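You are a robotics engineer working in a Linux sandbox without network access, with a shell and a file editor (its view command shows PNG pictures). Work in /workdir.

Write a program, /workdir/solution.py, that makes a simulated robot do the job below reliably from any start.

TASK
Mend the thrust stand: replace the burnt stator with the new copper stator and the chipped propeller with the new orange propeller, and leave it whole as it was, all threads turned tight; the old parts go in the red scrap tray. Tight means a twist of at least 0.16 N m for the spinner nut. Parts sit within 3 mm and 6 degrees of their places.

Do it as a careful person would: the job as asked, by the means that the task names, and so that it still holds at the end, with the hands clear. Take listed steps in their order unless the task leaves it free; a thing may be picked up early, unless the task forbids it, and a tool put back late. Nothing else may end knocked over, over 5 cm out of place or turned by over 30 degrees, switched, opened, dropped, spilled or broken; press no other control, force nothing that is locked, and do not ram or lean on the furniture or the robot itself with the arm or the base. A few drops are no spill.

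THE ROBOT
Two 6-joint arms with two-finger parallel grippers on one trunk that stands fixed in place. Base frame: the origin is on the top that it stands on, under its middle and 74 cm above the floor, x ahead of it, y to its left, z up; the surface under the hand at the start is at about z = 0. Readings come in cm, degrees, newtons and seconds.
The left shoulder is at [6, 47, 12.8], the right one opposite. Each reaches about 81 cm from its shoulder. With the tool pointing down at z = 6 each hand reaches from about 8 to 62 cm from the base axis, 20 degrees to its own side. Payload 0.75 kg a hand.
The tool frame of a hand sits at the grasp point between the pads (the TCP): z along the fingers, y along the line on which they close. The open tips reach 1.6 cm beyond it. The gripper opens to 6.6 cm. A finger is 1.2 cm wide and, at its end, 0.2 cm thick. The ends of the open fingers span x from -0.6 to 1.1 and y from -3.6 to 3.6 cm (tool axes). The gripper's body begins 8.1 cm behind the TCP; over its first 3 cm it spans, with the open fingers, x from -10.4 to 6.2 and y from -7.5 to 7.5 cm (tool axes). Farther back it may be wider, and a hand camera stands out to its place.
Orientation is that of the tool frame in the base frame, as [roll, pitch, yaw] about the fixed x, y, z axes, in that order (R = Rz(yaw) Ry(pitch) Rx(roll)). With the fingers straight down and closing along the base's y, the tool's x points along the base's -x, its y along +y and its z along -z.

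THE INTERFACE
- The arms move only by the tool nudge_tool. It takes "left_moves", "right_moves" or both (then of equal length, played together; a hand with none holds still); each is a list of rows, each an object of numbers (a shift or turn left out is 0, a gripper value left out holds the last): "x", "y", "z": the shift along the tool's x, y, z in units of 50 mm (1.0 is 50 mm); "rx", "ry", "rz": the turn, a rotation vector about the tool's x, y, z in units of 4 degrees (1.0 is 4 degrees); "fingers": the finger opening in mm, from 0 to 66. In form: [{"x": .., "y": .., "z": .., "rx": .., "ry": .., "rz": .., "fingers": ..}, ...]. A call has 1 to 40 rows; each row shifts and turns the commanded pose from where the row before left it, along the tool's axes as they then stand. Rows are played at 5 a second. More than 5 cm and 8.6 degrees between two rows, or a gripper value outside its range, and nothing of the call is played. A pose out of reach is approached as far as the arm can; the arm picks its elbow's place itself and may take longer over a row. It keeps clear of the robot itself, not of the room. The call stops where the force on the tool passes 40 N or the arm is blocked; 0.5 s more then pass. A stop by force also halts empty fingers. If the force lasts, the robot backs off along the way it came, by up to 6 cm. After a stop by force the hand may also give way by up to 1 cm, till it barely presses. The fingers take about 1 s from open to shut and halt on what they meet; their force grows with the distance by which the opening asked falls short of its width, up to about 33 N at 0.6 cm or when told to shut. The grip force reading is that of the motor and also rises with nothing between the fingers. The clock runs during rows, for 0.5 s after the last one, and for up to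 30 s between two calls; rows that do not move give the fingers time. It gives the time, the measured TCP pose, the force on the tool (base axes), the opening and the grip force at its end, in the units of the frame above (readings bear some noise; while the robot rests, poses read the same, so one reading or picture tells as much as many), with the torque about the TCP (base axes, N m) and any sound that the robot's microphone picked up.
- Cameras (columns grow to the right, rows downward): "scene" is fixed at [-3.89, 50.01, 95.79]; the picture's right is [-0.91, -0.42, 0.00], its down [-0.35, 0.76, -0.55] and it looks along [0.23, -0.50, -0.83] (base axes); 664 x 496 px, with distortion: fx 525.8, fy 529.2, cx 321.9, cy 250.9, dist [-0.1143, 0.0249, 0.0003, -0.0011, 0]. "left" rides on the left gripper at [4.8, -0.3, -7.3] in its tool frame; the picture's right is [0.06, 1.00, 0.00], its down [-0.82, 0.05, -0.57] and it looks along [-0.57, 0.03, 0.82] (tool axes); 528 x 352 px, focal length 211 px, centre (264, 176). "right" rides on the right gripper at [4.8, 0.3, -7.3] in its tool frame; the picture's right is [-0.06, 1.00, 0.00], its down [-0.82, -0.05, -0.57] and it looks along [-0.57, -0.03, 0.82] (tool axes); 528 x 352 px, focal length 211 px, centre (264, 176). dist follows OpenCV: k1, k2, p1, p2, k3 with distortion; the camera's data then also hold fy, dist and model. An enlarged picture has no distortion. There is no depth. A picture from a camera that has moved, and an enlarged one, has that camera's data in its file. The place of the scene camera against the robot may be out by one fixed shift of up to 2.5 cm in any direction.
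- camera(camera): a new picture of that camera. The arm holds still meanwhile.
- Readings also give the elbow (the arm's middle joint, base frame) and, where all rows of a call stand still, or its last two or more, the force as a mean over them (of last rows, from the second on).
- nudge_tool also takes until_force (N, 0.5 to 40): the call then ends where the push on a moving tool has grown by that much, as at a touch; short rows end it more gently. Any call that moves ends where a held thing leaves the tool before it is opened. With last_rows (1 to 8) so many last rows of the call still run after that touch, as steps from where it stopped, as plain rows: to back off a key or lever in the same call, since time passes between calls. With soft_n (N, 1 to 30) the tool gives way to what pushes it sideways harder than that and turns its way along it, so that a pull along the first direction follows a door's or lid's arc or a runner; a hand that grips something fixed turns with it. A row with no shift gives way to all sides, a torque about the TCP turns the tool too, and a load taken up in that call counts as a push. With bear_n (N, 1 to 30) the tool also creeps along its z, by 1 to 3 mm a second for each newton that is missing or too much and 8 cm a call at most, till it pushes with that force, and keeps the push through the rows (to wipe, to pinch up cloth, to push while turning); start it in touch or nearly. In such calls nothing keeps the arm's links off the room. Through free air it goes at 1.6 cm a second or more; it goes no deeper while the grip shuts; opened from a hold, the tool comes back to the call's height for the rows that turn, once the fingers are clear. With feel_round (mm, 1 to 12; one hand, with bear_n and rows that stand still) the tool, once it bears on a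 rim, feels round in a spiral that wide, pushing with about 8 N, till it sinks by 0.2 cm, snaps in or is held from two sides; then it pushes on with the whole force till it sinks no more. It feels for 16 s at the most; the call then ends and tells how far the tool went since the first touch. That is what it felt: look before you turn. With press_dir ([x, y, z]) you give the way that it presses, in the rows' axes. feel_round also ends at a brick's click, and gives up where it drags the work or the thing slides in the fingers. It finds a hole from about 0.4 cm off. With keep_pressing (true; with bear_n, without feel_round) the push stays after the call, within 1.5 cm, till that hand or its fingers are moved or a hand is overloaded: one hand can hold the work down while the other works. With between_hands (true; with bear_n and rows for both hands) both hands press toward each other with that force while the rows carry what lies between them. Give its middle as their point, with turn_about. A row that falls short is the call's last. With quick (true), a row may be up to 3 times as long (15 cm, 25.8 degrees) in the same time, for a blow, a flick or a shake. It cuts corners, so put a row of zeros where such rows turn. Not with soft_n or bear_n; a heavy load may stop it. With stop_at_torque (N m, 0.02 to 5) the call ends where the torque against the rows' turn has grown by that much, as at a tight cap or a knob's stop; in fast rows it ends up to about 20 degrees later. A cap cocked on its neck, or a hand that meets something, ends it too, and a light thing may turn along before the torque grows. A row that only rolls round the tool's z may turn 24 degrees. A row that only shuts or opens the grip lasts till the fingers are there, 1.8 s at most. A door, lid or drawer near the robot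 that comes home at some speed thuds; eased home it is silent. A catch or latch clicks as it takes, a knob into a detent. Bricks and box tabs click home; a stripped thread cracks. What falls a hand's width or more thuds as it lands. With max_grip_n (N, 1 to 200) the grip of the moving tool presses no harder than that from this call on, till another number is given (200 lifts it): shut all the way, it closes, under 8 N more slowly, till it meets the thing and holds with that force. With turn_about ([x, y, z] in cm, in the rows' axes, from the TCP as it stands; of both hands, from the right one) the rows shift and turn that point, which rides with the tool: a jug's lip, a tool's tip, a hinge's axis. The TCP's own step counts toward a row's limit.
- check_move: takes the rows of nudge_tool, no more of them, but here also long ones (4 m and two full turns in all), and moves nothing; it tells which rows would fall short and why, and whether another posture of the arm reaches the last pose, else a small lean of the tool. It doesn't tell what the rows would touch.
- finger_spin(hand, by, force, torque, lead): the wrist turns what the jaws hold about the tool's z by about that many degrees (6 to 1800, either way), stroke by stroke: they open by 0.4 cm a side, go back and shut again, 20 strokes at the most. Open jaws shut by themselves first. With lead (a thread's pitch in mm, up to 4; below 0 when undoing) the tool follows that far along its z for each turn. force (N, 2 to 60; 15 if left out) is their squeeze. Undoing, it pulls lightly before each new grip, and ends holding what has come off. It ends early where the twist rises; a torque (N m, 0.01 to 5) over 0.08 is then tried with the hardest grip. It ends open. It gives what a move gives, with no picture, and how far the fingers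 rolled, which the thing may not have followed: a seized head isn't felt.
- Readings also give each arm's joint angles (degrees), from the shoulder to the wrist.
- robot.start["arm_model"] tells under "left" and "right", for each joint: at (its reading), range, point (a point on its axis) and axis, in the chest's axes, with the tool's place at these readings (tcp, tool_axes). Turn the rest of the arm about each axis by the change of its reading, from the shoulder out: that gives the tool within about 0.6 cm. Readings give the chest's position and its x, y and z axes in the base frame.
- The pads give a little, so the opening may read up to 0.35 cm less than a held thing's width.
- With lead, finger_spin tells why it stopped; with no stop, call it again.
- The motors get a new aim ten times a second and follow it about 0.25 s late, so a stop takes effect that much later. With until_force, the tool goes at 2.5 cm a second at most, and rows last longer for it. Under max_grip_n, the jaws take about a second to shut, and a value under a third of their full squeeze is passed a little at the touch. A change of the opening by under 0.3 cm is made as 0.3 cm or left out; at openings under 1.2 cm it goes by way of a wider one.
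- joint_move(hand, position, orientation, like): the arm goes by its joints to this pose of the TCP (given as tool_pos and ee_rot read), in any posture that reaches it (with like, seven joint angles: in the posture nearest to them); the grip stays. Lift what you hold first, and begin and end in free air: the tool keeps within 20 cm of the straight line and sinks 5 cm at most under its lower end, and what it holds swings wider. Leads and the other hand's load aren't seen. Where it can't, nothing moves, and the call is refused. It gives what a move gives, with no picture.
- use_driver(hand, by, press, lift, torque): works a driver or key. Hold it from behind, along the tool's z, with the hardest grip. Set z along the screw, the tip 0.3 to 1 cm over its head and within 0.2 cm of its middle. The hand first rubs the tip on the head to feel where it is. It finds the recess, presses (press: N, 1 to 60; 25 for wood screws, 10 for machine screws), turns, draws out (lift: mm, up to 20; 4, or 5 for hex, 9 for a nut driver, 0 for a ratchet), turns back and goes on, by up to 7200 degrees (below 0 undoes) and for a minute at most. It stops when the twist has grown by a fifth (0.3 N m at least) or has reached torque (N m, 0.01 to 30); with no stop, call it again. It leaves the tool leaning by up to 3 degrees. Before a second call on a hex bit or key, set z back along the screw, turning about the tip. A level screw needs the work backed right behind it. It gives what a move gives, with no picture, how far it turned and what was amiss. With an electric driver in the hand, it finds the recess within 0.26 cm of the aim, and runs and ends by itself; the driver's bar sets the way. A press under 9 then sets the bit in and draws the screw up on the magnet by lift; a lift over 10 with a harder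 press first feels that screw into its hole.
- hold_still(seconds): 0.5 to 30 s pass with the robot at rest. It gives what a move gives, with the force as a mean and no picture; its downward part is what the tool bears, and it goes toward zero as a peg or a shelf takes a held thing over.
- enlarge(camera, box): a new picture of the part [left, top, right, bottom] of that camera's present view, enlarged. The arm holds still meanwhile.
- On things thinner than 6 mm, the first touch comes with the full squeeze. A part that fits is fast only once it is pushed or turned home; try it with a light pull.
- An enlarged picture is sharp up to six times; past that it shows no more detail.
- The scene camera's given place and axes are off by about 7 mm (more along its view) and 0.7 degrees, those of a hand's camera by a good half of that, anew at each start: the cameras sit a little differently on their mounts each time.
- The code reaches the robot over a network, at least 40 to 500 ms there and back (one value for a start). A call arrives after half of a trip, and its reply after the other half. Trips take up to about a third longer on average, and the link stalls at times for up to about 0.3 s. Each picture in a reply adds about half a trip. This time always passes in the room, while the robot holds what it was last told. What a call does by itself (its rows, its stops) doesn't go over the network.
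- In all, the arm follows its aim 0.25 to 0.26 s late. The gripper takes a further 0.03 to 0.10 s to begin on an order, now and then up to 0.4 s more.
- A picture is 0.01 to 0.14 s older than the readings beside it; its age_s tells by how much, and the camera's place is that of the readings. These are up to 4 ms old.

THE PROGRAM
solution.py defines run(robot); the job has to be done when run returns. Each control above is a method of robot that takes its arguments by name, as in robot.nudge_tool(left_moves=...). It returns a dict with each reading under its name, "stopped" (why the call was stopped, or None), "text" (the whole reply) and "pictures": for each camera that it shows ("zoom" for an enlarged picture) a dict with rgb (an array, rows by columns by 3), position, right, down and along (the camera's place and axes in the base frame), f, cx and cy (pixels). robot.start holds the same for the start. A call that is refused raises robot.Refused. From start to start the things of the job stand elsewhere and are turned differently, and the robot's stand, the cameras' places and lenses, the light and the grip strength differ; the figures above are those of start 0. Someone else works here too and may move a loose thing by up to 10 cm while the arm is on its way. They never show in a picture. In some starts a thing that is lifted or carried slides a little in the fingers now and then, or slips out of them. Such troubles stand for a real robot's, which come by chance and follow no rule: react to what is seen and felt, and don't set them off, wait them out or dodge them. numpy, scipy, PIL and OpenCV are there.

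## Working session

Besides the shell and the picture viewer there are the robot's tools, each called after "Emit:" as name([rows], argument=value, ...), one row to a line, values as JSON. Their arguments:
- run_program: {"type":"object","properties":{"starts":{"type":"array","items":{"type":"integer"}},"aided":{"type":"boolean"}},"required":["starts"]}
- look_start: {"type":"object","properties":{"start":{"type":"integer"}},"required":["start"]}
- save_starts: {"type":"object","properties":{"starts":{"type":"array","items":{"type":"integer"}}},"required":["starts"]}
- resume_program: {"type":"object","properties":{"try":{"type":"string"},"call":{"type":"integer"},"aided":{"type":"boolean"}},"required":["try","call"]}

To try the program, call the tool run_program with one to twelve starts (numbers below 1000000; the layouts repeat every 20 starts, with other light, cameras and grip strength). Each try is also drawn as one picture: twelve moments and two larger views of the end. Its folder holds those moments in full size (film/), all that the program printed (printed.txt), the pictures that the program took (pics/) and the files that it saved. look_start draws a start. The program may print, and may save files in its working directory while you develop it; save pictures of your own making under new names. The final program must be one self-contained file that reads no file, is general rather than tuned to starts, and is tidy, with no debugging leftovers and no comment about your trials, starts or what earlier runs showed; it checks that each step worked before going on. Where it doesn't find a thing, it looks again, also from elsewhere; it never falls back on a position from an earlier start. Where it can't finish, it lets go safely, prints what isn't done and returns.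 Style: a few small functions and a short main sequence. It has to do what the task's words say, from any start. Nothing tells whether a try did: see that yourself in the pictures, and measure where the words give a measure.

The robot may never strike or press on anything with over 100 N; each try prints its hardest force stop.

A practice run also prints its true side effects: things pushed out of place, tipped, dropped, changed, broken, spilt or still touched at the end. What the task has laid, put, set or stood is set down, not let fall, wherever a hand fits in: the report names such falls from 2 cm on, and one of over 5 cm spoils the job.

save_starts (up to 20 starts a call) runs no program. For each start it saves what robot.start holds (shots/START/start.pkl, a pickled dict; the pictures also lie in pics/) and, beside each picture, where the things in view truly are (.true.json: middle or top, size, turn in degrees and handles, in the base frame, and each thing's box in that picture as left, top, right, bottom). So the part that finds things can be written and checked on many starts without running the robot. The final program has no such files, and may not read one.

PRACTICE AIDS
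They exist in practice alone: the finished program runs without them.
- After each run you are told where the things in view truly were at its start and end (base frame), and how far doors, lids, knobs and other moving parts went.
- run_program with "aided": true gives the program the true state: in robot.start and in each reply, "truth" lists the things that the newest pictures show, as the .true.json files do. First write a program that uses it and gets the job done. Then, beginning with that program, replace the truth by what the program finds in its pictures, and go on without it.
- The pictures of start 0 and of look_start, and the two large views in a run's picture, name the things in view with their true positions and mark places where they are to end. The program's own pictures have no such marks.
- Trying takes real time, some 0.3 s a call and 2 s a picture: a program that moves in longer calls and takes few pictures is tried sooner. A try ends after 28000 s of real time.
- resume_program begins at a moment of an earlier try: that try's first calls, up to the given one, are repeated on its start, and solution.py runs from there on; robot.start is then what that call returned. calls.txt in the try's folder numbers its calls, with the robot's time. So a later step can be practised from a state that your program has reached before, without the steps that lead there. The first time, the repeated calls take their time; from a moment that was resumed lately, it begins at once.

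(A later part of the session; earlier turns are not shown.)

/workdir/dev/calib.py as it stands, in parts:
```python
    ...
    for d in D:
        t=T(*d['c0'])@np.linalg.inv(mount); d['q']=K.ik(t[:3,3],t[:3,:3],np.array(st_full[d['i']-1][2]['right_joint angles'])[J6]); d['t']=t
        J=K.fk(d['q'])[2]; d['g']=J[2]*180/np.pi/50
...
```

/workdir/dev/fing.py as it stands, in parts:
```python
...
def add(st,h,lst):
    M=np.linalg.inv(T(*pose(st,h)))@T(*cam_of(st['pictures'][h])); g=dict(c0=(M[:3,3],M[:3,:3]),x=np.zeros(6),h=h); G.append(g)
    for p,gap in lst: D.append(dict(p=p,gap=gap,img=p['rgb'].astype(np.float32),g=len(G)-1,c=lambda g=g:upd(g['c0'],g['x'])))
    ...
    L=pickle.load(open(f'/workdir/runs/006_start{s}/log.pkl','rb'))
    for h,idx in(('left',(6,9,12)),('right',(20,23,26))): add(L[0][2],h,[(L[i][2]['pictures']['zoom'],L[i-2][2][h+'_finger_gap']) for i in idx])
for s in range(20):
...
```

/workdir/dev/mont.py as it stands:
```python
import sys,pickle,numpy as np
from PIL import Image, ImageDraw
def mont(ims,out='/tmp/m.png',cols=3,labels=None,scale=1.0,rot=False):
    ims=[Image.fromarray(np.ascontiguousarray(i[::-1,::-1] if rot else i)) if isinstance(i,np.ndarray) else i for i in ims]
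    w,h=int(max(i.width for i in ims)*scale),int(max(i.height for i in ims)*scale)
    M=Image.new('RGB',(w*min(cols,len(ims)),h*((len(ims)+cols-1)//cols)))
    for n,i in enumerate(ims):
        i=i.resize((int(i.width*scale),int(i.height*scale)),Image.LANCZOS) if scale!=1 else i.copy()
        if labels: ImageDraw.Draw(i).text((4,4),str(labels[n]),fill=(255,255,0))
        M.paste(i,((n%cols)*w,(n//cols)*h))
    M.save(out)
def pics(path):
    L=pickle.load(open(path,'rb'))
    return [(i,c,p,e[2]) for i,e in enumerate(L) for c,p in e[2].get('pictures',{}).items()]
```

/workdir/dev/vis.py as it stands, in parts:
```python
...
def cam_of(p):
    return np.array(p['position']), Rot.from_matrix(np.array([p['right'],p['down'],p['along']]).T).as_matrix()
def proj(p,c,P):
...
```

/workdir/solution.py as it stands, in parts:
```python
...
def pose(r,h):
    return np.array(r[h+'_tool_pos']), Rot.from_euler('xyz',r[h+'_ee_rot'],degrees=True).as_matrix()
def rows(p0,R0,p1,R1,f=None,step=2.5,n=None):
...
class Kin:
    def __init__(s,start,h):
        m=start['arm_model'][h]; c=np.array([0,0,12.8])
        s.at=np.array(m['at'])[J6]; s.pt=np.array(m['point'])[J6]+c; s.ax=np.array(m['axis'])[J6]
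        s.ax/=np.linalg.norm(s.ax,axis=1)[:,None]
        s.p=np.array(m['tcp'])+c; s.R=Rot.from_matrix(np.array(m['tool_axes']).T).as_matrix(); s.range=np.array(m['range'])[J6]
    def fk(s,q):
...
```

View /tmp/m.png

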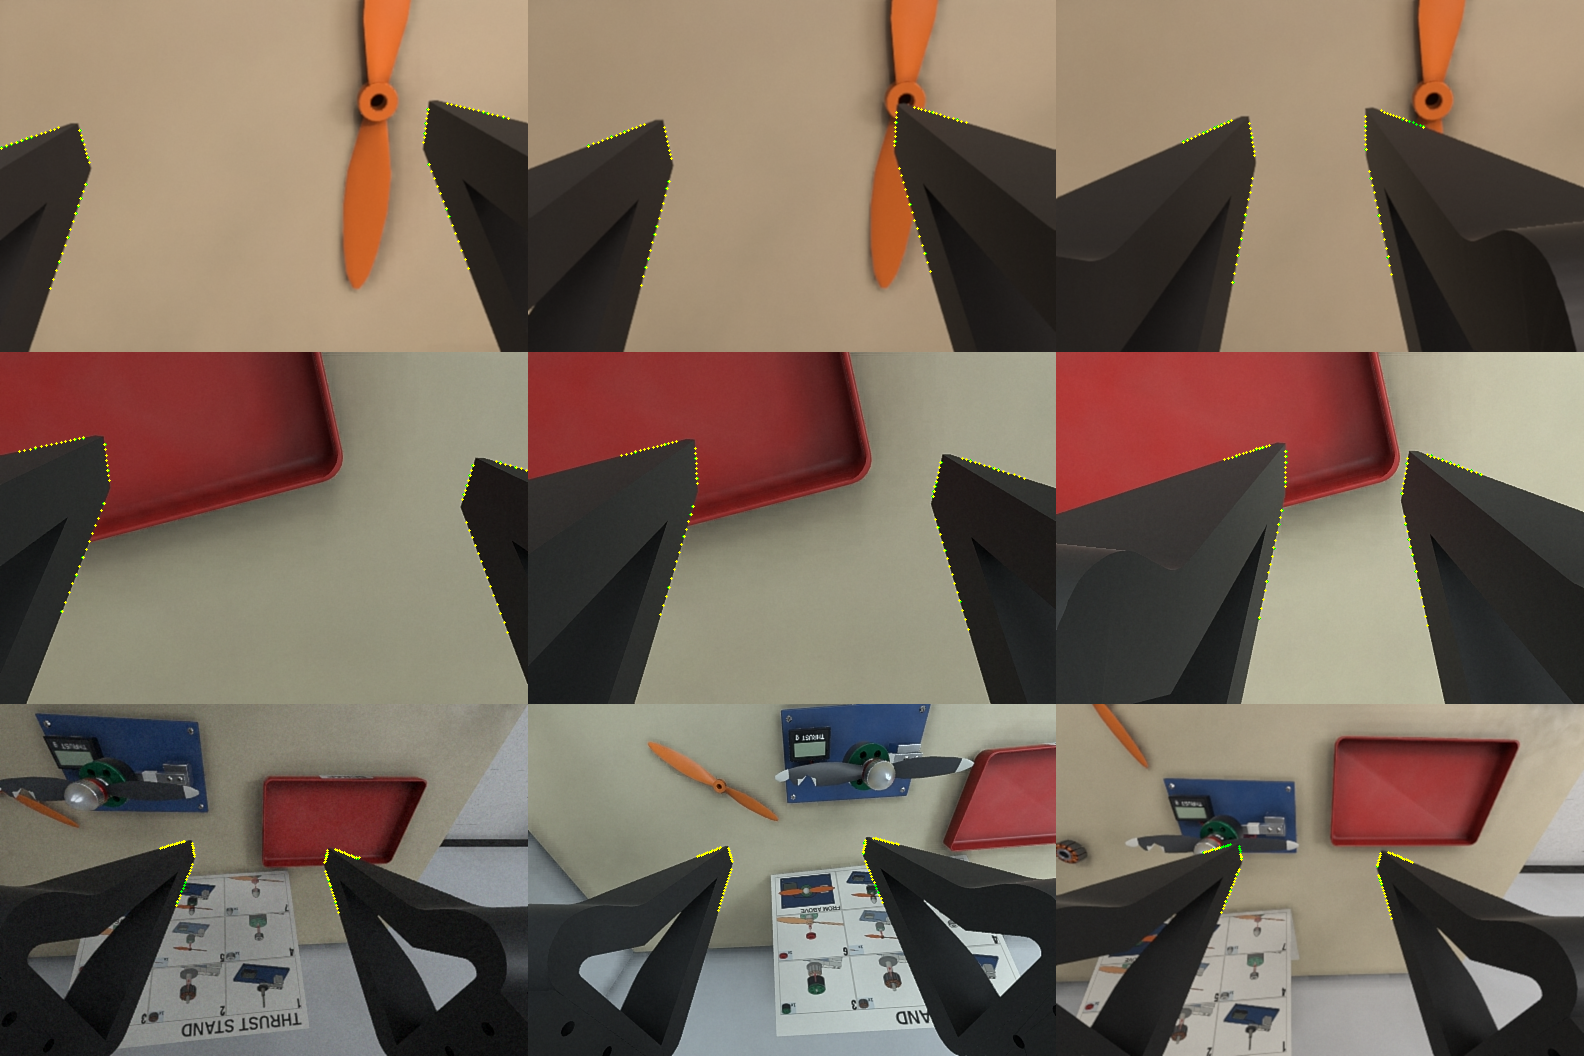

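```bash
mkdir -p /workdir/src; cd /workdir
cat > src/core.py <<'EOF'
import cv2
import numpy as np
from numpy.linalg import inv, norm
from scipy.optimize import least_squares

PLATE = np.array([6.6, 10.6, 0.7])
TIP = np.array([0.25, 0.0, 1.65])
PLAY = np.array([0.15, 0.9, 0.45, 0.2, 0.25, 0.25])
LOW = np.array([-170, -60, 28, -120, 15, -168])
HIGH = np.array([170, 66, 165, 120, 122, 168])


class Failed(Exception):
    """A step could not be done."""


def frame(shift=(0, 0, 0), turn=(0, 0, 0)):
    T = np.eye(4)
    T[:3, :3], T[:3, 3] = cv2.Rodrigues(np.radians(np.array(turn, float)))[0], shift
    return T


def turn_of(R):
    return np.degrees(cv2.Rodrigues(np.ascontiguousarray(R[:3, :3]))[0].ravel())


def carry(T, points):
    return np.asarray(points, float) @ T[:3, :3].T + T[:3, 3]


def unit(v):
    return v / (norm(v, axis=-1, keepdims=True) + 1e-9)


def tool_at(tips, yaw, lean=0.0):
    return frame(tips, (0, 0, yaw)) @ frame(turn=(0, 180 - lean, 0)) @ frame(-TIP)


def raised(T, dz):
    return frame((0, 0, dz)) @ T


def camera_pose(pic):
    T = np.eye(4)
    u, _, vt = np.linalg.svd(np.array([pic["right"], pic["down"], pic["along"]]).T)
    T[:3, :3], T[:3, 3] = u @ vt, pic["position"]
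    return T


def ratio(rgb, a, b):
    return np.log((rgb[..., a] + 8) / (rgb[..., b] + 8))


def plate_edge(inner, outer):
    return (ratio(inner, 2, 0) > 0.45) & (ratio(outer, 2, 0) < 0.15) & (outer[..., 0] > inner[..., 0] + 25) & (ratio(outer, 0, 1) < 0.3)


def finger_edge(inner, outer):
    return (inner.max(-1) < 90) & (outer.max(-1) > inner.max(-1) + 35)


class View:
    def __init__(self, pic, q, pose):
        self.rgb, self.q, self.pose = pic["rgb"].astype(np.float32), q, pose
        self.f, self.centre = pic["f"], np.array([pic["cx"], pic["cy"]]) - 0.5

    def project(self, points, pose=None):
        d = carry(inv(self.pose if pose is None else pose), points)
        return self.centre + self.f * d[..., :2] / np.maximum(d[..., 2:], 1e-3)

    def sample(self, uv):
        uv = uv.astype(np.float32)
        return cv2.remap(self.rgb, uv[..., 0], uv[..., 1], cv2.INTER_LINEAR, borderValue=(np.nan,) * 3)

    def edges(self, points, tangents, reach, test, pose=None):
        uv = self.project(points, pose)
        t = unit(self.project(points + 0.01 * tangents, pose) - uv)
        normal = np.stack([-t[:, 1], t[:, 0]], 1)
        s = np.arange(-reach - 3, reach + 3.01, 0.5)
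        line = self.sample(uv[:, None] + normal[:, None] * s[:, None])
        inner, outer = line[:, :-12], line[:, 12:]
        slope = np.nan_to_num(((line[:, 7:-5] - line[:, 5:-7]) * unit(outer - inner)).sum(-1))
        score = slope * test(inner, outer)
        i, k = np.arange(len(uv)), np.clip(score.argmax(1), 1, score.shape[1] - 2)
        a, b, c = slope[i, k - 1], slope[i, k], slope[i, k + 1]
        ok = (score[i, k] > 8) & (b >= a) & (b >= c)
        found = uv + normal * (s[k + 6] + 0.25 * (a - c) / np.minimum(a - 2 * b + c, -1e-6))[:, None]
        return points[ok], found[ok], normal[ok]

    def misfit(self, edges, pose):
        points, found, normal = edges
        return ((self.project(points, pose) - found) * normal).sum(1)

    def refine(self, pose, outline, test, reaches, spread):
        x = np.zeros(6)
        moved = lambda x: pose @ frame(x[:3], x[3:])
        for reach in reaches:
            edges = self.edges(*outline(moved(x)), reach, test, moved(x))
            x = least_squares(lambda x: np.r_[self.misfit(edges, moved(x)), 0.5 * x / spread], x, loss="cauchy", f_scale=reach / 4).x
        return moved(x), edges


def segment(a, b, n):
    a, b = np.array(a, float), np.array(b, float)
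    return np.linspace(a, b, n + 2)[1:-1], np.tile(b - a, (n, 1))


def joined(parts):
    return [np.vstack(p) for p in zip(*parts)]


def plate_outline(stand, eye):
    corners = PLATE * [(1, 1, 1), (-1, 1, 1), (-1, -1, 1), (1, -1, 1), (1, 1, 1)] + stand
    sides = []
    for a, b in zip(corners, corners[1:]):
        drop = [0, 0, PLATE[2] * (np.cross(b - a, eye - a)[2] < 0)]
        sides.append(segment(a - drop, b - drop, 50))
    return joined(sides)


def finger_outline(gap):
    parts = []
    for s in (-1, 1):
        p = np.array([(1.09, 0.84, 0.18), (0.79, 0.18, 1.68), (0.79, 0, 1.68), (-0.19, 0, 1.65), (-1.11, 0.25, -0.85)])
        p = (p + [0, gap / 2, 0]) * [1, s, 1]
        parts += [segment(*(p[i], p[i + 1])[::s], 12) for i in (0, 2, 3)]
    return joined(parts)


class Arm:
    def __init__(self, robot, side):
        self.robot, self.side = robot, side
        model, chest, used = robot.start["arm_model"][side], np.array(robot.start["chest position"]), [0, 1, 3, 4, 5, 6]
        self.zero, self.points = np.array(model["at"])[used], np.array(model["point"])[used] + chest
        self.axes = unit(np.array(model["axis"])[used])
        self.home = frame(np.array(model["tcp"]) + chest)
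        u, _, vt = np.linalg.svd(np.array(model["tool_axes"]).T)
        self.home[:3, :3] = u @ vt
        self.q = self.zero
        self.read(robot.start)
        self.mount = inv(self.forward(self.q)[0]) @ camera_pose(robot.start["pictures"][side])
        self.lens = self.mount
        self.error, self.plate_views = np.zeros(15), []
        self.sag, self.way = np.array([0, -0.5, 0.3, 0, -0.6, 0]), np.zeros(6)
        self.aim = self.q + self.sag

    def forward(self, q):
        T, axes, points = np.eye(4), [], []
        for axis, point, angle in zip(self.axes, self.points, q - self.zero):
            axes.append(T[:3, :3] @ axis)
            points.append(carry(T, point))
            joint = frame(turn=axis * angle)
            joint[:3, 3] = point - joint[:3, :3] @ point
            T = T @ joint
        T = T @ self.home
        return T, np.vstack([np.radians(np.cross(axes, T[:3, 3] - points)).T, np.transpose(axes)])

    def inverse(self, T, q):
        q = q.copy()
        for _ in range(40):
            now, J = self.forward(q)
            miss = np.r_[T[:3, 3] - now[:3, 3], turn_of(T @ inv(now))]
            if abs(miss).max() < 1e-3:
                return (q + 180) % 360 - 180
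            step = np.linalg.solve(J.T @ J + 1e-5 * np.eye(6), J.T @ miss)
            q += step / max(1, abs(step[:5]).max() / 15)
        return None

    def read(self, reply):
        self.reply, side = reply, self.side
        roll, pitch, yaw = reply[side + "_ee_rot"]
        T = frame(reply[side + "_tool_pos"], (0, 0, yaw)) @ frame(turn=(0, pitch, 0)) @ frame(turn=(roll, 0, 0))
        joints = np.delete(reply[side + "_joint angles"], 2)
        q = self.inverse(T, joints)
        self.q, self.gap = joints if q is None else q, reply[side + "_finger_gap"]

    def camera_at(self, q, error=None):
        e = self.error if error is None else error
        return frame(e[6:9]) @ self.forward(q + e[:6])[0] @ self.lens @ frame(e[9:12], e[12:])

    def pose(self, q=None):
        return self.camera_at(self.q if q is None else q) @ inv(self.lens)

    def joints_for(self, T, near=None):
        e = self.error
        T = frame(-e[6:9]) @ T @ self.lens @ inv(self.lens @ frame(e[9:12], e[12:]))
        q = self.inverse(T, self.q if near is None else near)
        return None if q is None else q - e[:6]

    def reaches(self, T):
        q = self.joints_for(T)
        return q is not None and (q > LOW).all() and (q < HIGH).all()

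    def line_to(self, T, step):
        start, end = self.pose(), self.joints_for(T)
        if end is None:
            raise Failed("the %s hand cannot reach its goal" % self.side)
        n = int(max(norm(T[:3, 3] - start[:3, 3]) / step, abs(end - self.q).max() / 5, norm(turn_of(T @ inv(start))) / 5)) + 1
        path = []
        for s in np.arange(1, n + 1) / n:
            q = self.q + s * (end - self.q)
            between = self.pose(q)
            between[:3, 3] = start[:3, 3] + s * (T[:3, 3] - start[:3, 3])
            exact = self.joints_for(between, q)
            path.append(q if exact is None else np.clip(exact, LOW - 4, HIGH + 2))
        return path

    def nudge(self, rows, **options):
        self.read(self.robot.nudge_tool(**{self.side + "_moves": rows}, **options))
        if self.reply["stopped"]:
            self.aim, self.way = self.q + self.sag, np.zeros(6)
        return not self.reply["stopped"]

    def follow(self, path, free=True, **options):
        rows, last = [], self.q
        for q in path:
            self.way = np.where(abs(q - last) > 0.03, np.sign(q - last), self.way)
            aim = q + self.sag + PLAY * self.way
            step = inv(self.forward(self.aim)[0]) @ self.forward(aim)[0]
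            rows.append(dict(zip(("x", "y", "z", "rx", "ry", "rz"), np.r_[step[:3, 3] / 5, turn_of(step) / 4].tolist())))
            self.aim, last = aim, q
        done = all(self.nudge(rows[i:i + 40], **options) for i in range(0, len(rows), 40))
        if done and free:
            self.sag = self.sag + np.clip(path[-1] - self.q, -1, 1)
        return done

    def move(self, T, step=2.0, **options):
        return self.follow(self.line_to(T, step), **options)

    def settle(self, T, within=0.1, tries=8):
        for _ in range(tries):
            miss = self.pose()[:3, 3] - T[:3, 3]
            if norm(miss * [1, 1, 0.7]) < within:
                return True
            self.move(T, 1.0)
        return False

    def fingers(self, gap, **options):
        self.nudge([{"fingers": float(np.clip(10 * gap, 0, 66))}, {}, {}], **options)

    def look(self, box=None):
        reply = self.robot.camera(camera=self.side) if box is None else self.robot.enlarge(camera=self.side, box=box)
        pic = reply["pictures"][self.side if box is None else "zoom"]
        q = self.inverse(camera_pose(pic) @ inv(self.mount), self.q)
        return View(pic, q, self.camera_at(q))

    def find_fingers(self):
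        view = self.look([159, 80, 369, 220])
        self.lens, edges = view.refine(self.mount, lambda _: finger_outline(self.gap), finger_edge, (45, 25, 10, 5, 3), np.repeat([0.5, 0.15], 3))
        return len(edges[0]), np.median(abs(view.misfit(edges, self.lens)))

    def calibrate(self, stand, reaches=(12, 6, 3, 2)):
        view = self.look()
        pose, edges = view.refine(view.pose, lambda T: plate_outline(stand, T[:3, 3]), plate_edge, reaches, np.repeat([1.0, 3.0], 3))
        self.plate_views.append((view, edges))
        spread = np.repeat([3, 2, 3, 2, 0.1, 0.3], [1, 2, 3, 3, 3, 3])
        misfit = lambda e: np.concatenate([v.misfit(m, self.camera_at(v.q, e)) for v, m in self.plate_views] + [e / spread])
        self.error = least_squares(misfit, self.error, loss="soft_l1", f_scale=1.0, x_scale=spread, max_nfev=20).x
        d = inv(view.pose) @ pose
        d2 = inv(self.camera_at(view.q)) @ pose
        print("cal", len(edges[0]), "%.2f" % np.median(abs(view.misfit(edges, pose))), d[:3, 3], turn_of(d), "|", d2[:3, 3], turn_of(d2))
EOF
cat > dev/wrap.py <<'EOF'


# ---- dev wrapper ----
import pickle as _pickle, time as _time, traceback as _tb, sys as _sys, zlib as _zlib
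np.set_printoptions(suppress=True, linewidth=220, precision=2, floatmode='fixed', sign=' ')
class _Log:
    def __init__(s, robot, past=()):
        s._r = robot; s.Refused = robot.Refused; s.past = list(past); s.start = past[0][2] if past else robot.start
        s.log = [('start', {}, s.start)]; s.truth = {}; s.note(s.start)
    def note(s, r):
        for t in r.get('truth') or []:
            if 'centre' in t: s.truth[t['name']] = t
    def __getattr__(s, name):
        def call(**k):
            r = s.past[len(s.log)][2] if len(s.log) < len(s.past) else getattr(s._r, name)(**k)
            s.log.append((name, k, r)); s.note(r)
            if r.get('stopped'): print('   [call %d %s stopped: %s]' % (len(s.log) - 1, name, r['stopped']))
            if 'sound' in r: print('   [call %d sound: %s]' % (len(s.log) - 1, r['sound']))
            return r
        return call
_run = run
def run(robot):
    past = ()
    if globals().get('RESUME'): past = _pickle.load(open('/workdir/runs/%s/log.pkl' % RESUME[0], 'rb'))[:RESUME[1] + 1]
    L = _Log(robot, past); globals()['LOG'] = L
    try: _run(L)
    except Exception: _tb.print_exc(file=_sys.stdout)
    finally: _pickle.dump(L.log, open('log.pkl', 'wb'))
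EOF
cat > dev/exp1.py <<'EOF'

def tr(robot,name):
    t=robot.truth[name]; return '%s %s yaw %s tilt %s'%(name,t['centre'],t['yaw'],t['tilt'])
def zoom_on(arm,P,half):
    v=View(dict(rgb=np.zeros((2,2,3)),f=211.2,cx=264,cy=176),None,arm.camera_at(arm.q)); uv=v.project(np.array(P,float)); h=half*211.2/carry(inv(v.pose),P)[2]
    h=min(h,170); uv=np.clip(uv,[1.5*h,h],[528-1.5*h,352-h])
    return arm.look([int(uv[0]-1.5*h),int(uv[1]-h),int(uv[0]+1.5*h),int(uv[1]+h)])
def tips(arm): return carry(arm.pose(),TIP)
def prepare(robot):
    S=np.array(robot.truth['spinner nut']['centre'][:2]+[0.])
    L,R=Arm(robot,'left'),Arm(robot,'right')
    L.move(tool_at([25,40,25],0))
    R.move(tool_at(S+[-2,-6,24],0)); R.fingers(4.4); print('fingers',R.find_fingers(),(inv(R.mount)@R.lens)[:3,3]); R.fingers(6.6)
    R.calibrate(S,(30,20,12,6,3,2))
    for dp,yaw,lean in(((-3,0,22),0,-10),((-4,-10,22),70,0),((-10,-3,20),20,20),((0,-5,22),-50,0),((0,-2,21),90,0),((-2,0,20),0,0)):
        T=tool_at(S+dp,yaw,lean)
        if R.reaches(T): R.move(T); R.calibrate(S)
        else: print('no reach',dp)
    print('err',R.error)
    return S,L,R
def run(robot):
    S,L,R=prepare(robot)
    T=tool_at(S+[.0,0,13.5],0)@frame((TIP[0]-0.1,0,0))
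    R.move(raised(T,4.5)); print(R.settle(raised(T,4.5)),tips(R)-S); R.fingers(4.5)
    R.move(T,1.0); print(tips(R)-S,len(robot.log)); print(R.settle(T),tips(R)-S,len(robot.log))
    zoom_on(R,S+[0,0,14],3)
    R.fingers(0); print(R.gap,R.reply['right_grip_force'],tips(R)-S); zoom_on(R,S+[0,0,14],3)
    for i in range(6):
        r=robot.finger_spin(hand='right',by=-360,force=30,lead=-1.25); R.read(r)
        print([l for l in r['text'].split('\n') if not l.startswith(('left','chest'))]); zoom_on(R,S+[0,0,14],3); print(len(robot.log),tr(robot,'spinner nut'),tr(robot,'chipped propeller'),tips(R)-S)
        if 'off' in r['text']: break
EOF
cat > dev/build.sh <<'EOF'
#!/bin/bash
cd /workdir; cat "$@" dev/wrap.py > solution.py
EOF
chmod +x dev/build.sh; dev/build.sh src/core.py dev/exp1.py
python3 - <<'EOF'
import pickle,numpy as np,types
exec(open('/workdir/src/core.py').read())
st=pickle.load(open('/workdir/runs/006_start2/log.pkl','rb'))
rb=types.SimpleNamespace(start=st[0][2])
R=Arm(rb,'right'); print(R.q,R.pose().round(2),R.joints_for(tool_at([30,-8,20],90)))
rb.enlarge=lambda **k:st[23][2]; R.gap=st[21][2]['right_finger_gap']; print(R.find_fingers(),(inv(R.mount)@R.lens)[:3,3])
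st=pickle.load(open('/workdir/runs/005_start0/log.pkl','rb')); rb.start=st[0][2]; R=Arm(rb,'right')
for i in (4,6,8,10,18):
    rb.camera=lambda **k:st[i][2]; R.read(st[i-1][2]); R.calibrate(np.array([30,-8,0.]),(30,20,12,6,3,2))
print(R.error.round(2))
EOF
```

```text
[6.03731741e+01 2.32847136e+01 4.00462064e+01 9.74819253e-02
 1.17408597e+02 6.03684966e+01] [[-1.000e+00 -0.000e+00 -1.000e-02  2.765e+01]
 [-0.000e+00  1.000e+00 -1.000e-02 -8.850e+00]
 [ 1.000e-02 -1.000e-02 -1.000e+00  3.150e+01]
 [ 0.000e+00  0.000e+00  0.000e+00  1.000e+00]] [ 5.85575505e+01  2.06823128e+01  6.38578603e+01 -2.98530885e-02
  9.54968845e+01 -3.14930572e+01]
(71, np.float64(0.07851959263910331)) [ 0.42491595 -0.07778663 -0.38971284]
cal 156 0.12 [ 0.41599004 -1.28522116 -1.07143383] [-2.77667674  1.53886796  0.81998309] | [-0.00464289 -0.03747136 -0.01640661] [-0.06614599  0.00617023  0.00372592]
cal 110 0.09 [ 0.056974   -0.05130644  0.08203488] [ 0.3358169  -0.23985017  0.03172629] | [0.41229023 0.05290609 0.0789489 ] [ 0.16476211 -0.59570218 -0.31678897]
cal 129 0.14 [ 0.53103215  0.21602159 -0.05716356] [-0.04368051 -0.72930858 -0.39615978] | [ 0.28126503  0.08720867 -0.07344175] [ 0.06719006 -0.48061404 -0.20322838]
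cal 97 0.15 [-0.05424152  0.33681296  0.27418624] [0.61006637 0.03114007 0.11819156] | [-0.01893252  0.19673227  0.21606054] [0.40707176 0.03198998 0.02787193]
cal 114 0.14 [-0.84726989  0.08221115 -0.14009755] [1.27920953 1.05767544 0.70482334] | [-0.53400812  0.42216412  0.128062  ] [0.79330236 0.82555662 0.54381099]
[ 0.4  -0.13  0.5  -1.22 -3.74 -0.08 -1.37 -0.38  0.69  0.1  -0.39 -0.05
  0.28 -0.4  -0.39]
```

Emit:
run_program(starts=[0,5,10], aided=true)

```text
start 0: the program ran to its end; ended at 424 s after 39 calls; force stops 0; side effects: none; picture: runs/007_start0/film.png
truly, at the start (base frame, cm): new copper stator middle [15.0, -18.6, 1.2], turned 33.0 degrees; motor bell middle [30.0, -8.0, 8.5], turned -90.0 degrees; knurled drive hub middle [30.0, -8.0, 10.7], turned -90.0 degrees; new orange propeller middle [32.9, -29.7, 0.6], turned -126.0 degrees; red prop washer middle [30.0, -8.0, 12.8], turned -90.0 degrees; spinner nut middle [30.0, -8.0, 14.9], turned -90.0 degrees; burnt stator middle [30.0, -8.0, 7.8], turned -90.0 degrees; chipped propeller middle [30.0, -8.0, 11.9], turned -90.0 degrees; red scrap tray top [38.4, 26.3, 0.4], turned -89.0 degrees; red scrap tray middle [38.4, 26.3, 1.5], turned -89.0 degrees; thrust stand leaflet middle [60.5, -1.8, 13.3], turned -87.0 degrees
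truly, at the end (base frame, cm): new copper stator middle [15.0, -18.6, 1.2], turned 33.0 degrees; motor bell middle [30.0, -8.0, 8.5], turned -90.0 degrees; knurled drive hub middle [30.0, -8.0, 10.7], turned -90.0 degrees; new orange propeller middle [32.9, -29.7, 0.6], turned -126.0 degrees; red prop washer middle [30.0, -8.0, 12.8], turned 104.0 degrees; spinner nut middle [30.0, -8.0, 15.5], turned -159.0 degrees; burnt stator middle [30.0, -8.0, 7.8], turned -90.0 degrees; chipped propeller middle [30.0, -8.0, 11.9], turned -90.0 degrees; red scrap tray top [38.4, 26.3, 0.4], turned -89.0 degrees; thrust stand leaflet middle [60.5, -1.8, 13.3], turned -87.0 degrees; red scrap tray middle [38.4, 26.3, 1.5], turned -89.0 degrees
5]', 'right_finger_gap: 2.45', 'right_grip_force: 33.3', 'right_joint angles: [57.1, 20.3, 0.0, 74.0, 0.8, 87.4, -150.8]', 'right_elbow: [14.7, -33.59, 38.89]', 'fingers rolled: -213.0', 'strokes: 5', 'stopped: the arm has no room for the strokes']
32 spinner nut [30.0, -8.0, 15.0] yaw -40.0 tilt 0 chipped propeller [30.0, -8.0, 11.9] yaw -90.0 tilt 0 [ 0.17 -0.15 14.95]
['time_s: 256.1', 'right_tool_pos: [30.37, -8.85, 15.92]', 'right_ee_rot: [-179.8, 1.7, 52.3]', 'right_force: [-0.9, -0.6, -1.1]', 'right_mean force: [-1.34, -1.67, -0.88]', 'right_moment: [0.13, -0.02, 0.03]', 'right_finger_gap: 6.54', 'right_grip_force: 0.0', 'right_joint angles: [57.3, 20.3, 0.0, 75.4, 0.3, 85.9, -175.1]', 'right_elbow: [14.59, -33.5, 38.91]', 'fingers rolled: -252.0', 'strokes: 4']
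34 spinner nut [30.0, -8.0, 15.1] yaw -151.0 tilt 0 chipped propeller [30.0, -8.0, 11.9] yaw -90.0 tilt 0 [ 0.14 -0.05 14.24]
['time_s: 347.3', 'right_tool_pos: [30.19, -8.99, 14.71]', 'right_ee_rot: [179.4, -2.4, -133.5]', 'right_force: [-2.5, -2.2, -0.7]', 'right_mean force: [-1.44, -2.56, -1.36]', 'right_moment: [0.19, -0.06, 0.01]', 'right_finger_gap: 6.54', 'right_grip_force: 0.0', 'right_joint angles: [57.1, 20.6, 0.0, 77.3, 1.1, 84.4, 10.4]', 'right_elbow: [14.79, -33.5, 38.8]', 'fingers rolled: -360.0', 'strokes: 6']
36 spinner nut [30.0, -8.0, 15.2] yaw -155.0 tilt 0 chipped propeller [30.0, -8.0, 11.9] yaw -90.0 tilt 0 [-0.65 -0.54 13.00]
['time_s: 391.0', 'right_tool_pos: [30.34, -8.78, 14.83]', 'right_ee_rot: [177.6, 1.5, -26.2]', 'right_force: [-1.4, -3.5, -0.8]', 'right_mean force: [-1.64, -2.81, -1.55]', 'right_moment: [0.21, -0.04, 0.0]', 'right_finger_gap: 5.98', 'right_grip_force: 0.0', 'right_joint angles: [57.0, 21.3, 0.0, 75.9, 1.1, 85.3, -96.9]', 'right_elbow: [15.01, -33.21, 38.59]', 'fingers rolled: -360.0', 'strokes: 4']
38 spinner nut [30.0, -8.0, 15.3] yaw -158.0 tilt 0 chipped propeller [30.0, -8.0, 11.9] yaw -90.0 tilt 0 [ 0.03 -0.42 13.12]
['time_s: 423.5', 'right_tool_pos: [30.28, -8.73, 14.92]', 'right_ee_rot: [177.5, 1.5, -27.9]', 'right_force: [-1.1, -3.1, -2.3]', 'right_mean force: [-2.05, -3.07, -1.53]', 'right_moment: [0.15, -0.08, -0.02]', 'right_finger_gap: 4.2', 'right_grip_force: 0.1', 'right_joint angles: [57.0, 21.3, 0.0, 75.8, 1.2, 85.5, -95.3]', 'right_elbow: [15.01, -33.21, 38.59]', 'fingers rolled: -360.0', 'strokes: 3']
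40 spinner nut [30.0, -8.0, 15.5] yaw -159.0 tilt 0 chipped propeller [30.0, -8.0, 11.9] yaw -90.0 tilt 0 [-0.04 -0.38 13.21]

start 5: the program ran to its end; ended at 386 s after 38 calls; force stops 0; side effects: none; picture: runs/007_start5/film.png
truly, at the start (base frame, cm): new copper stator middle [16.3, -36.5, 1.2], turned -48.0 degrees; motor bell middle [30.0, -8.0, 8.5], turned -90.0 degrees; knurled drive hub middle [30.0, -8.0, 10.7], turned -90.0 degrees; new orange propeller middle [29.2, -25.9, 0.6], turned 162.0 degrees; red prop washer middle [30.0, -8.0, 12.8], turned -90.0 degrees; spinner nut middle [30.0, -8.0, 14.9], turned -90.0 degrees; burnt stator middle [30.0, -8.0, 7.8], turned -90.0 degrees; chipped propeller middle [30.0, -8.0, 11.9], turned -90.0 degrees; red scrap tray top [36.0, 22.4, 0.4], turned -90.0 degrees; thrust stand leaflet middle [58.0, -9.7, 13.3], turned -96.0 degrees; red scrap tray middle [36.0, 22.4, 1.5], turned -90.0 degrees
truly, at the end (base frame, cm): new copper stator middle [16.3, -36.5, 1.2], turned -48.0 degrees; motor bell middle [30.0, -8.0, 8.5], turned -90.0 degrees; knurled drive hub middle [30.0, -8.1, 10.7], turned -90.0 degrees; new orange propeller middle [29.2, -25.9, 0.6], turned 162.0 degrees; red prop washer middle [30.0, -8.1, 12.8], turned -90.0 degrees; spinner nut middle [30.0, -8.0, 15.4], turned -72.0 degrees; burnt stator middle [30.0, -8.0, 7.8], turned -90.0 degrees; chipped propeller middle [30.0, -8.1, 11.9], turned -90.0 degrees; red scrap tray top [36.0, 22.4, 0.4], turned -90.0 degrees; thrust stand leaflet middle [58.0, -9.7, 13.3], turned -96.0 degrees; red scrap tray middle [36.0, 22.4, 1.5], turned -90.0 degrees
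-33.3, 38.99]', 'fingers rolled: -213.0', 'strokes: 6', 'stopped: the arm has no room for the strokes']
31 spinner nut [30.0, -8.0, 15.0] yaw 108.0 tilt 0 chipped propeller [30.0, -8.1, 11.9] yaw -90.0 tilt 0 [ 0.24 -0.53 13.99]
   [call 31 finger_spin stopped: the arm has no room for the strokes]
['time_s: 231.1', 'right_tool_pos: [29.56, -7.09, 15.94]', 'right_ee_rot: [179.8, -2.0, 32.5]', 'right_force: [0.9, 0.2, 0.0]', 'right_moment: [0.12, -0.12, -0.02]', 'right_finger_gap: 2.59', 'right_grip_force: 33.4', 'right_joint angles: [59.9, 20.1, 0.0, 75.7, -1.1, 82.4, -152.5]', 'right_elbow: [13.99, -33.2, 38.91]', 'fingers rolled: -229.0', 'strokes: 5', 'stopped: the arm has no room for the strokes']
33 spinner nut [30.0, -8.0, 15.1] yaw -21.0 tilt 0 chipped propeller [30.0, -8.1, 11.9] yaw -90.0 tilt 0 [ 0.25 -0.59 14.43]
['time_s: 293.7', 'right_tool_pos: [29.63, -6.99, 15.78]', 'right_ee_rot: [179.4, -2.0, 51.1]', 'right_force: [-1.7, -2.3, -1.9]', 'right_mean force: [-1.76, -3.43, -1.88]', 'right_moment: [0.13, -0.05, 0.02]', 'right_finger_gap: 4.07', 'right_grip_force: 0.1', 'right_joint angles: [59.8, 20.3, 0.0, 75.7, -0.9, 82.1, -171.3]', 'right_elbow: [13.99, -33.2, 38.91]', 'fingers rolled: -294.0', 'strokes: 6']
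35 spinner nut [30.0, -8.0, 15.2] yaw -94.0 tilt 0 chipped propeller [30.0, -8.1, 11.9] yaw -90.0 tilt 0 [ 0.32 -0.33 14.26]
   [call 35 finger_spin stopped: the arm has no room for the strokes]
['time_s: 321.9', 'right_tool_pos: [29.68, -6.98, 15.94]', 'right_ee_rot: [179.8, -2.0, 39.5]', 'right_force: [0.9, 3.3, 0.2]', 'right_moment: [-0.09, 0.01, -0.05]', 'right_finger_gap: 2.66', 'right_grip_force: 33.0', 'right_joint angles: [59.8, 20.4, 0.0, 75.3, -0.9, 82.5, -159.6]', 'right_elbow: [14.11, -33.1, 38.8]', 'fingers rolled: -41.0', 'strokes: 3', 'stopped: the arm has no room for the strokes']
37 spinner nut [30.0, -8.0, 15.2] yaw -52.0 tilt 0 chipped propeller [30.0, -8.1, 11.9] yaw -90.0 tilt 0 [ 0.37 -0.41 14.42]
['time_s: 385.4', 'right_tool_pos: [29.51, -7.03, 15.79]', 'right_ee_rot: [-179.9, -1.2, 28.0]', 'right_force: [0.3, 0.4, -0.2]', 'right_mean force: [-0.23, 0.01, -0.91]', 'right_moment: [0.17, -0.02, 0.02]', 'right_finger_gap: 4.14', 'right_grip_force: 0.1', 'right_joint angles: [59.8, 20.6, 0.0, 75.2, -0.6, 83.0, -148.2]', 'right_elbow: [14.11, -33.1, 38.8]', 'fingers rolled: -342.0', 'strokes: 6']
39 spinner nut [30.0, -8.0, 15.4] yaw -72.0 tilt 0 chipped propeller [30.0, -8.1, 11.9] yaw -90.0 tilt 0 [ 0.17 -0.57 14.28]

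start 10: the program ran to its end; ended at 420 s after 41 calls; force stops 0; side effects: none; picture: runs/007_start10/film.png
truly, at the start (base frame, cm): new copper stator middle [15.7, -11.7, 1.2], turned -22.0 degrees; motor bell middle [30.0, -8.0, 8.5], turned -90.0 degrees; knurled drive hub middle [30.0, -8.0, 10.7], turned -90.0 degrees; new orange propeller middle [40.4, -37.2, 0.6], turned 168.0 degrees; red prop washer middle [30.0, -8.0, 12.8], turned -90.0 degrees; spinner nut middle [30.0, -8.0, 14.9], turned -90.0 degrees; burnt stator middle [30.0, -8.0, 7.8], turned -90.0 degrees; chipped propeller middle [30.0, -8.0, 11.9], turned -90.0 degrees; red scrap tray top [26.4, 26.2, 0.4], turned -91.0 degrees; red scrap tray middle [26.4, 26.2, 1.5], turned -91.0 degrees; thrust stand leaflet middle [63.4, -3.7, 13.3], turned -89.0 degrees
truly, at the end (base frame, cm): new copper stator middle [15.7, -11.7, 1.2], turned -22.0 degrees; motor bell middle [30.0, -8.0, 8.5], turned -90.0 degrees; knurled drive hub middle [30.0, -8.0, 10.7], turned -90.0 degrees; new orange propeller middle [40.4, -37.2, 0.6], turned 168.0 degrees; red prop washer middle [30.0, -8.0, 12.8], turned -90.0 degrees; spinner nut middle [30.0, -8.0, 15.5], turned 56.0 degrees; burnt stator middle [30.0, -8.0, 7.8], turned -90.0 degrees; chipped propeller middle [30.0, -8.0, 11.9], turned -90.0 degrees; red scrap tray top [26.4, 26.2, 0.4], turned -91.0 degrees; red scrap tray middle [26.4, 26.2, 1.5], turned -91.0 degrees; thrust stand leaflet middle [63.4, -3.7, 13.3], turned -89.0 degrees
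', 'right_mean force: [-2.0, -3.19, -2.03]', 'right_moment: [0.1, -0.15, 0.01]', 'right_finger_gap: 6.61', 'right_grip_force: 0.0', 'right_joint angles: [58.6, 19.8, 0.0, 74.9, 1.2, 84.8, -61.0]', 'right_elbow: [14.2, -33.5, 39.0]', 'fingers rolled: -360.0', 'strokes: 4']
34 spinner nut [30.0, -8.0, 15.1] yaw 139.0 tilt 0 chipped propeller [30.0, -8.0, 11.9] yaw -90.0 tilt 0 [-0.17 -0.26 14.95]
['time_s: 268.3', 'right_tool_pos: [29.73, -7.71, 16.75]', 'right_ee_rot: [-179.5, -0.4, 37.9]', 'right_force: [0.3, 0.6, 0.9]', 'right_mean force: [0.4, 0.58, 0.11]', 'right_moment: [0.02, -0.01, -0.02]', 'right_finger_gap: 6.54', 'right_grip_force: 0.0', 'right_joint angles: [58.7, 19.8, 0.0, 74.5, 0.3, 85.0, -159.3]', 'right_elbow: [14.2, -33.5, 39.0]', 'fingers rolled: -271.0', 'strokes: 5']
36 spinner nut [30.0, -8.0, 15.2] yaw 52.0 tilt 0 chipped propeller [30.0, -8.0, 11.9] yaw -90.0 tilt 0 [  0.25   0.06  15.12]
['time_s: 324.3', 'right_tool_pos: [29.67, -7.77, 16.68]', 'right_ee_rot: [-179.4, 0.1, -2.9]', 'right_force: [3.7, 3.4, 2.3]', 'right_mean force: [2.6, 3.66, 1.63]', 'right_moment: [-0.11, 0.13, 0.01]', 'right_finger_gap: 3.81', 'right_grip_force: 0.2', 'right_joint angles: [58.7, 19.7, 0.0, 74.8, 0.4, 84.9, -118.5]', 'right_elbow: [14.21, -33.57, 39.0]', 'fingers rolled: -360.0', 'strokes: 5']
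38 spinner nut [30.0, -8.0, 15.3] yaw 53.0 tilt 0 chipped propeller [30.0, -8.0, 11.9] yaw -90.0 tilt 0 [ 0.21 -0.19 15.05]
['time_s: 357.9', 'right_tool_pos: [29.67, -7.78, 16.68]', 'right_ee_rot: [-179.6, 0.2, -4.5]', 'right_force: [1.1, 1.7, 0.7]', 'right_mean force: [0.62, 0.3, 0.09]', 'right_moment: [-0.11, 0.15, 0.01]', 'right_finger_gap: 4.06', 'right_grip_force: 0.1', 'right_joint angles: [58.7, 19.8, 0.0, 74.6, 0.3, 85.2, -116.8]', 'right_elbow: [14.21, -33.51, 38.98]', 'fingers rolled: -360.0', 'strokes: 3']
40 spinner nut [30.0, -8.0, 15.4] yaw 57.0 tilt 0 chipped propeller [30.0, -8.0, 11.9] yaw -90.0 tilt 0 [ 0.21 -0.22 15.05]
['time_s: 419.7', 'right_tool_pos: [29.59, -7.87, 16.68]', 'right_ee_rot: [-179.6, 0.4, -7.2]', 'right_force: [-2.6, -3.9, -1.4]', 'right_mean force: [-2.42, -3.89, -2.69]', 'right_moment: [0.16, -0.1, 0.06]', 'right_finger_gap: 4.06', 'right_grip_force: 0.1', 'right_joint angles: [58.7, 19.7, 0.0, 74.8, 0.5, 85.2, -114.2]', 'right_elbow: [14.21, -33.59, 39.0]', 'fingers rolled: -360.0', 'strokes: 6']
42 spinner nut [30.0, -8.0, 15.5] yaw 56.0 tilt 0 chipped propeller [30.0, -8.0, 11.9] yaw -90.0 tilt 0 [ 0.12 -0.32 15.05]
```

```bash
cd /workdir; head -22 runs/007_start0/printed.txt | cut -c1-700; tail -16 runs/007_start0/calls.txt; head -16 runs/007_start10/printed.txt | cut -c1-700;  python3 -c "
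import sys; sys.path.insert(0,'dev')
from mont import *
P=[p for s in (0,5,10) for p in pics(f'runs/007_start{s}/log.pkl')[-8:] ]
P=[P[i] for i in (0,1,2,8,9,10,16,17,23)]
mont([p[2]['rgb'] for p in P],labels=[p[0] for p in P])
"
```

```text
fingers (72, np.float64(0.18099858781920186)) [-0.17 -0.15 -0.59]
cal 137 0.15 [ 0.53 -1.19 -0.47] [-3.02  1.76  0.12] | [-0.04 -0.06 -0.02] [-0.11  0.06  0.03]
cal 138 0.15 [-0.05  0.04  0.10] [-0.11  0.16  0.28] | [ 0.14 -0.16 -0.04] [-0.30 -0.26  0.01]
cal 164 0.10 [ 0.19 -0.05 -0.13] [-0.01 -0.46 -0.34] | [ 0.16 -0.03 -0.04] [-0.08 -0.24 -0.15]
cal 155 0.05 [-0.25 -0.21  0.02] [ 0.24  0.13 -0.15] | [ 0.16 -0.11  0.00] [-0.17 -0.24 -0.17]
cal 97 0.06 [ 0.11  0.08 -0.08] [ 0.02 -0.21 -0.07] | [ 0.13  0.00 -0.10] [-0.08 -0.22 -0.09]
cal 125 0.13 [-0.11  0.33  0.03] [ 0.51  0.09  0.09] | [-0.13  0.34  0.05] [ 0.54  0.17  0.15]
cal 122 0.16 [-0.07 -0.23 -0.02] [-0.43  0.15  0.13] | [-0.04 -0.22 -0.02] [-0.40  0.10  0.09]
err [ 0.27 -0.19  0.82 -1.16 -3.48 -0.69 -1.18 -0.03  0.04  0.14  0.04 -0.20 -0.07 -0.11 -0.19]
True [-0.10 -0.05 17.91]
[-0.06  0.04 13.59] 23
True [-0.17 -0.06 13.51] 25
2.69 32.9 [-0.09 -0.10 13.82]
['time_s: 132.1', 'right_tool_pos: [30.16, -8.94, 16.51]', 'right_ee_rot: [179.6, 1.3, 28.5]', 'right_force: [-0.5, -2.5, -1.6]', 'right_mean force: [-0.98, -1.88, -0.75]', 'right_moment: [0.13, -0.05, 0.03]', 'right_finger_gap: 6.54', 'right_grip_force: 0.1', 'right_joint angles: [57.4, 19.5, 0.0, 75.6, 0.3, 86.2, -151.1]', 'right_elbow: [14.42, -33.8, 39.11]', 'fingers rolled: -213.0', 'strokes: 6']
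30 spinner nut [30.0, -8.0, 14.9] yaw 110.0 tilt 0 chipped propeller [30.0, -8.0, 11.9] yaw -90.0 tilt 0 [-0.02 -0.26 14.83]
   [call 30 finger_spin stopped: the arm has no room for the strokes]
['time_s: 179.9', 'right_tool_pos: [30.36, -8.82, 16.64]', 'right_ee_rot: [179.9, 2.0, 27.8]', 'right_force: [-0.4, -0.7, 3.9]', 'right_moment: [-0.04, 0.14, -0.05]', 'right_finger_gap: 2.45', 'right_grip_force: 33.3', 'right_joint angles: [57.1, 20.3, 0.0, 74.0, 0.8, 87.4, -150.8]', 'right_elbow: [14.7, -33.59, 38.89]', 'fingers rolled: -213.0', 'strokes: 5', 'stopped: the arm has no room for the strokes']
32 spinner nut [30.0, -8.0, 15.0] yaw -40.0 tilt 0 chipped propeller [30.0, -8.0, 11.9] yaw -90.0 tilt 0 [ 0.17 -0.15 14.95]
['time_s: 256.1', 'right_tool_pos: [30.37, -8.85, 15.92]', 'right_ee_rot: [-179.8, 1.7, 52.3]', 'right_force: [-0.9, -0.6, -1.1]', 'right_mean force: [-1.34, -1.67, -0.88]', 'right_moment: [0.13, -0.02, 0.03]', 'right_finger_gap: 6.54', 'right_grip_force: 0.0', 'right_joint angles: [57.3, 20.3, 0.0, 75.4, 0.3, 85.9, -175.1]', 'right_elbow: [14.59, -33.5, 38.91]', 'fingers rolled: -252.0', 'strokes: 4']
34 spinner nut [30.0, -8.0, 15.1] yaw -151.0 tilt 0 chipped propeller [30.0, -8.0, 11.9] yaw -90.0 tilt 0 [ 0.14 -0.05 14.24]
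['time_s: 347.3', 'right_tool_pos: [30.19, -8.99, 14.71]', 'right_ee_rot: [179.4, -2.4, -133.5]', 'right_force: [-2.5, -2.2, -0.7]', 'right_mean force: [-1.44, -2.56, -1.36]', 'right_moment: [0.19, -0.06, 0.01]', 'right_finger_gap: 6.54', 'right_grip_force: 0.0', 'right_joint angles: [57.1, 20.6, 0.0, 77.3, 1.1, 84.4, 10.4]', 'right_elbow: [14.79, -33.5, 38.8]', 'fingers rolled: -360.0', 'strokes: 6']
36 spinner nut [30.0, -8.0, 15.2] yaw -155.0 tilt 0 chipped propeller [30.0, -8.0, 11.9] yaw -90.0 tilt 0 [-0.65 -0.54 13.00]
24 46.3 s nudge_tool
25 46.6 s enlarge
26 48.5 s nudge_tool
27 48.8 s enlarge
28 132.1 s finger_spin
29 132.3 s enlarge
30 179.9 s finger_spin
31 180.1 s enlarge
32 256.1 s finger_spin
33 256.3 s enlarge
34 347.3 s finger_spin
35 347.6 s enlarge
36 391.0 s finger_spin
37 391.3 s enlarge
38 423.5 s finger_spin
39 423.8 s enlarge
fingers (72, np.float64(0.16170870650257047)) [ 0.09  0.03 -0.51]
cal 133 0.15 [ 0.07 -0.38 -0.06] [-2.48 -1.57 -0.81] | [ 0.02 -0.05 -0.03] [-0.10 -0.03 -0.02]
cal 115 0.15 [ 0.17  0.02 -0.01] [-0.13 -0.26 -0.14] | [ 0.13 -0.19 -0.06] [-0.36 -0.25 -0.01]
cal 126 0.05 [ 0.01 -0.06 -0.07] [-0.15  0.03  0.15] | [-0.01 -0.01 -0.03] [-0.04 -0.00  0.09]
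cal 144 0.07 [-0.36 -0.37  0.08] [ 0.03  0.27  0.00] | [ 0.08 -0.19  0.04] [-0.27 -0.11 -0.15]
cal 83 0.07 [ 0.07 -0.01 -0.15] [-0.11 -0.11 -0.04] | [ 0.06 -0.03 -0.14] [-0.14 -0.08 -0.04]
cal 90 0.17 [ 0.03  0.34 -0.03] [ 0.57 -0.21  0.01] | [ 0.02  0.34 -0.01] [ 0.55 -0.10  0.08]
cal 106 0.12 [ 0.06 -0.27 -0.09] [-0.47 -0.01 -0.03] | [ 0.01 -0.21 -0.05] [-0.37  0.05  0.01]
err [ 0.33 -0.17  0.91 -2.10 -0.25  0.35 -0.03  0.14  0.16  0.08  0.02 -0.18 -0.35 -0.12 -0.15]
True [-0.04  0.00 17.98]
[-0.03 -0.08 13.84] 23
True [-0.11 -0.03 13.57] 27
2.69 33.4 [-0.02 -0.12 13.51]
['time_s: 118.9', 'right_tool_pos: [29.58, -7.86, 16.2]', 'right_ee_rot: [-178.5, -0.1, 53.2]', 'right_force: [0.0, 0.6, -1.4]', 'right_mean force: [0.31, 0.37, 0.09]', 'right_moment: [0.05, -0.1, 0.0]', 'right_finger_gap: 6.58', 'right_grip_force: 0.1', 'right_joint angles: [58.3, 19.7, 0.0, 75.7, 1.5, 84.2, -175.1]', 'right_elbow: [14.29, -33.61, 38.99]', 'fingers rolled: -254.0', 'strokes: 5']
32 spinner nut [30.0, -8.0, 14.9] yaw 142.0 tilt 0 chipped propeller [30.0, -8.0, 11.9] yaw -90.0 tilt 0 [ 0.01 -0.03 14.55]
['time_s: 195.0', 'right_tool_pos: [29.5, -7.64, 16.6]', 'right_ee_rot: [179.8, 1.4, -60.5]', 'right_force: [-0.9, -3.5, -1.6]', 'right_mean force: [-2.0, -3.19, -2.03]', 'right_moment: [0.1, -0.15, 0.01]', 'right_finger_gap: 6.61', 'right_grip_force: 0.0', 'right_joint angles: [58.6, 19.8, 0.0, 74.9, 1.2, 84.8, -61.0]', 'right_elbow: [14.2, -33.5, 39.0]', 'fingers rolled: -360.0', 'strokes: 4']
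```

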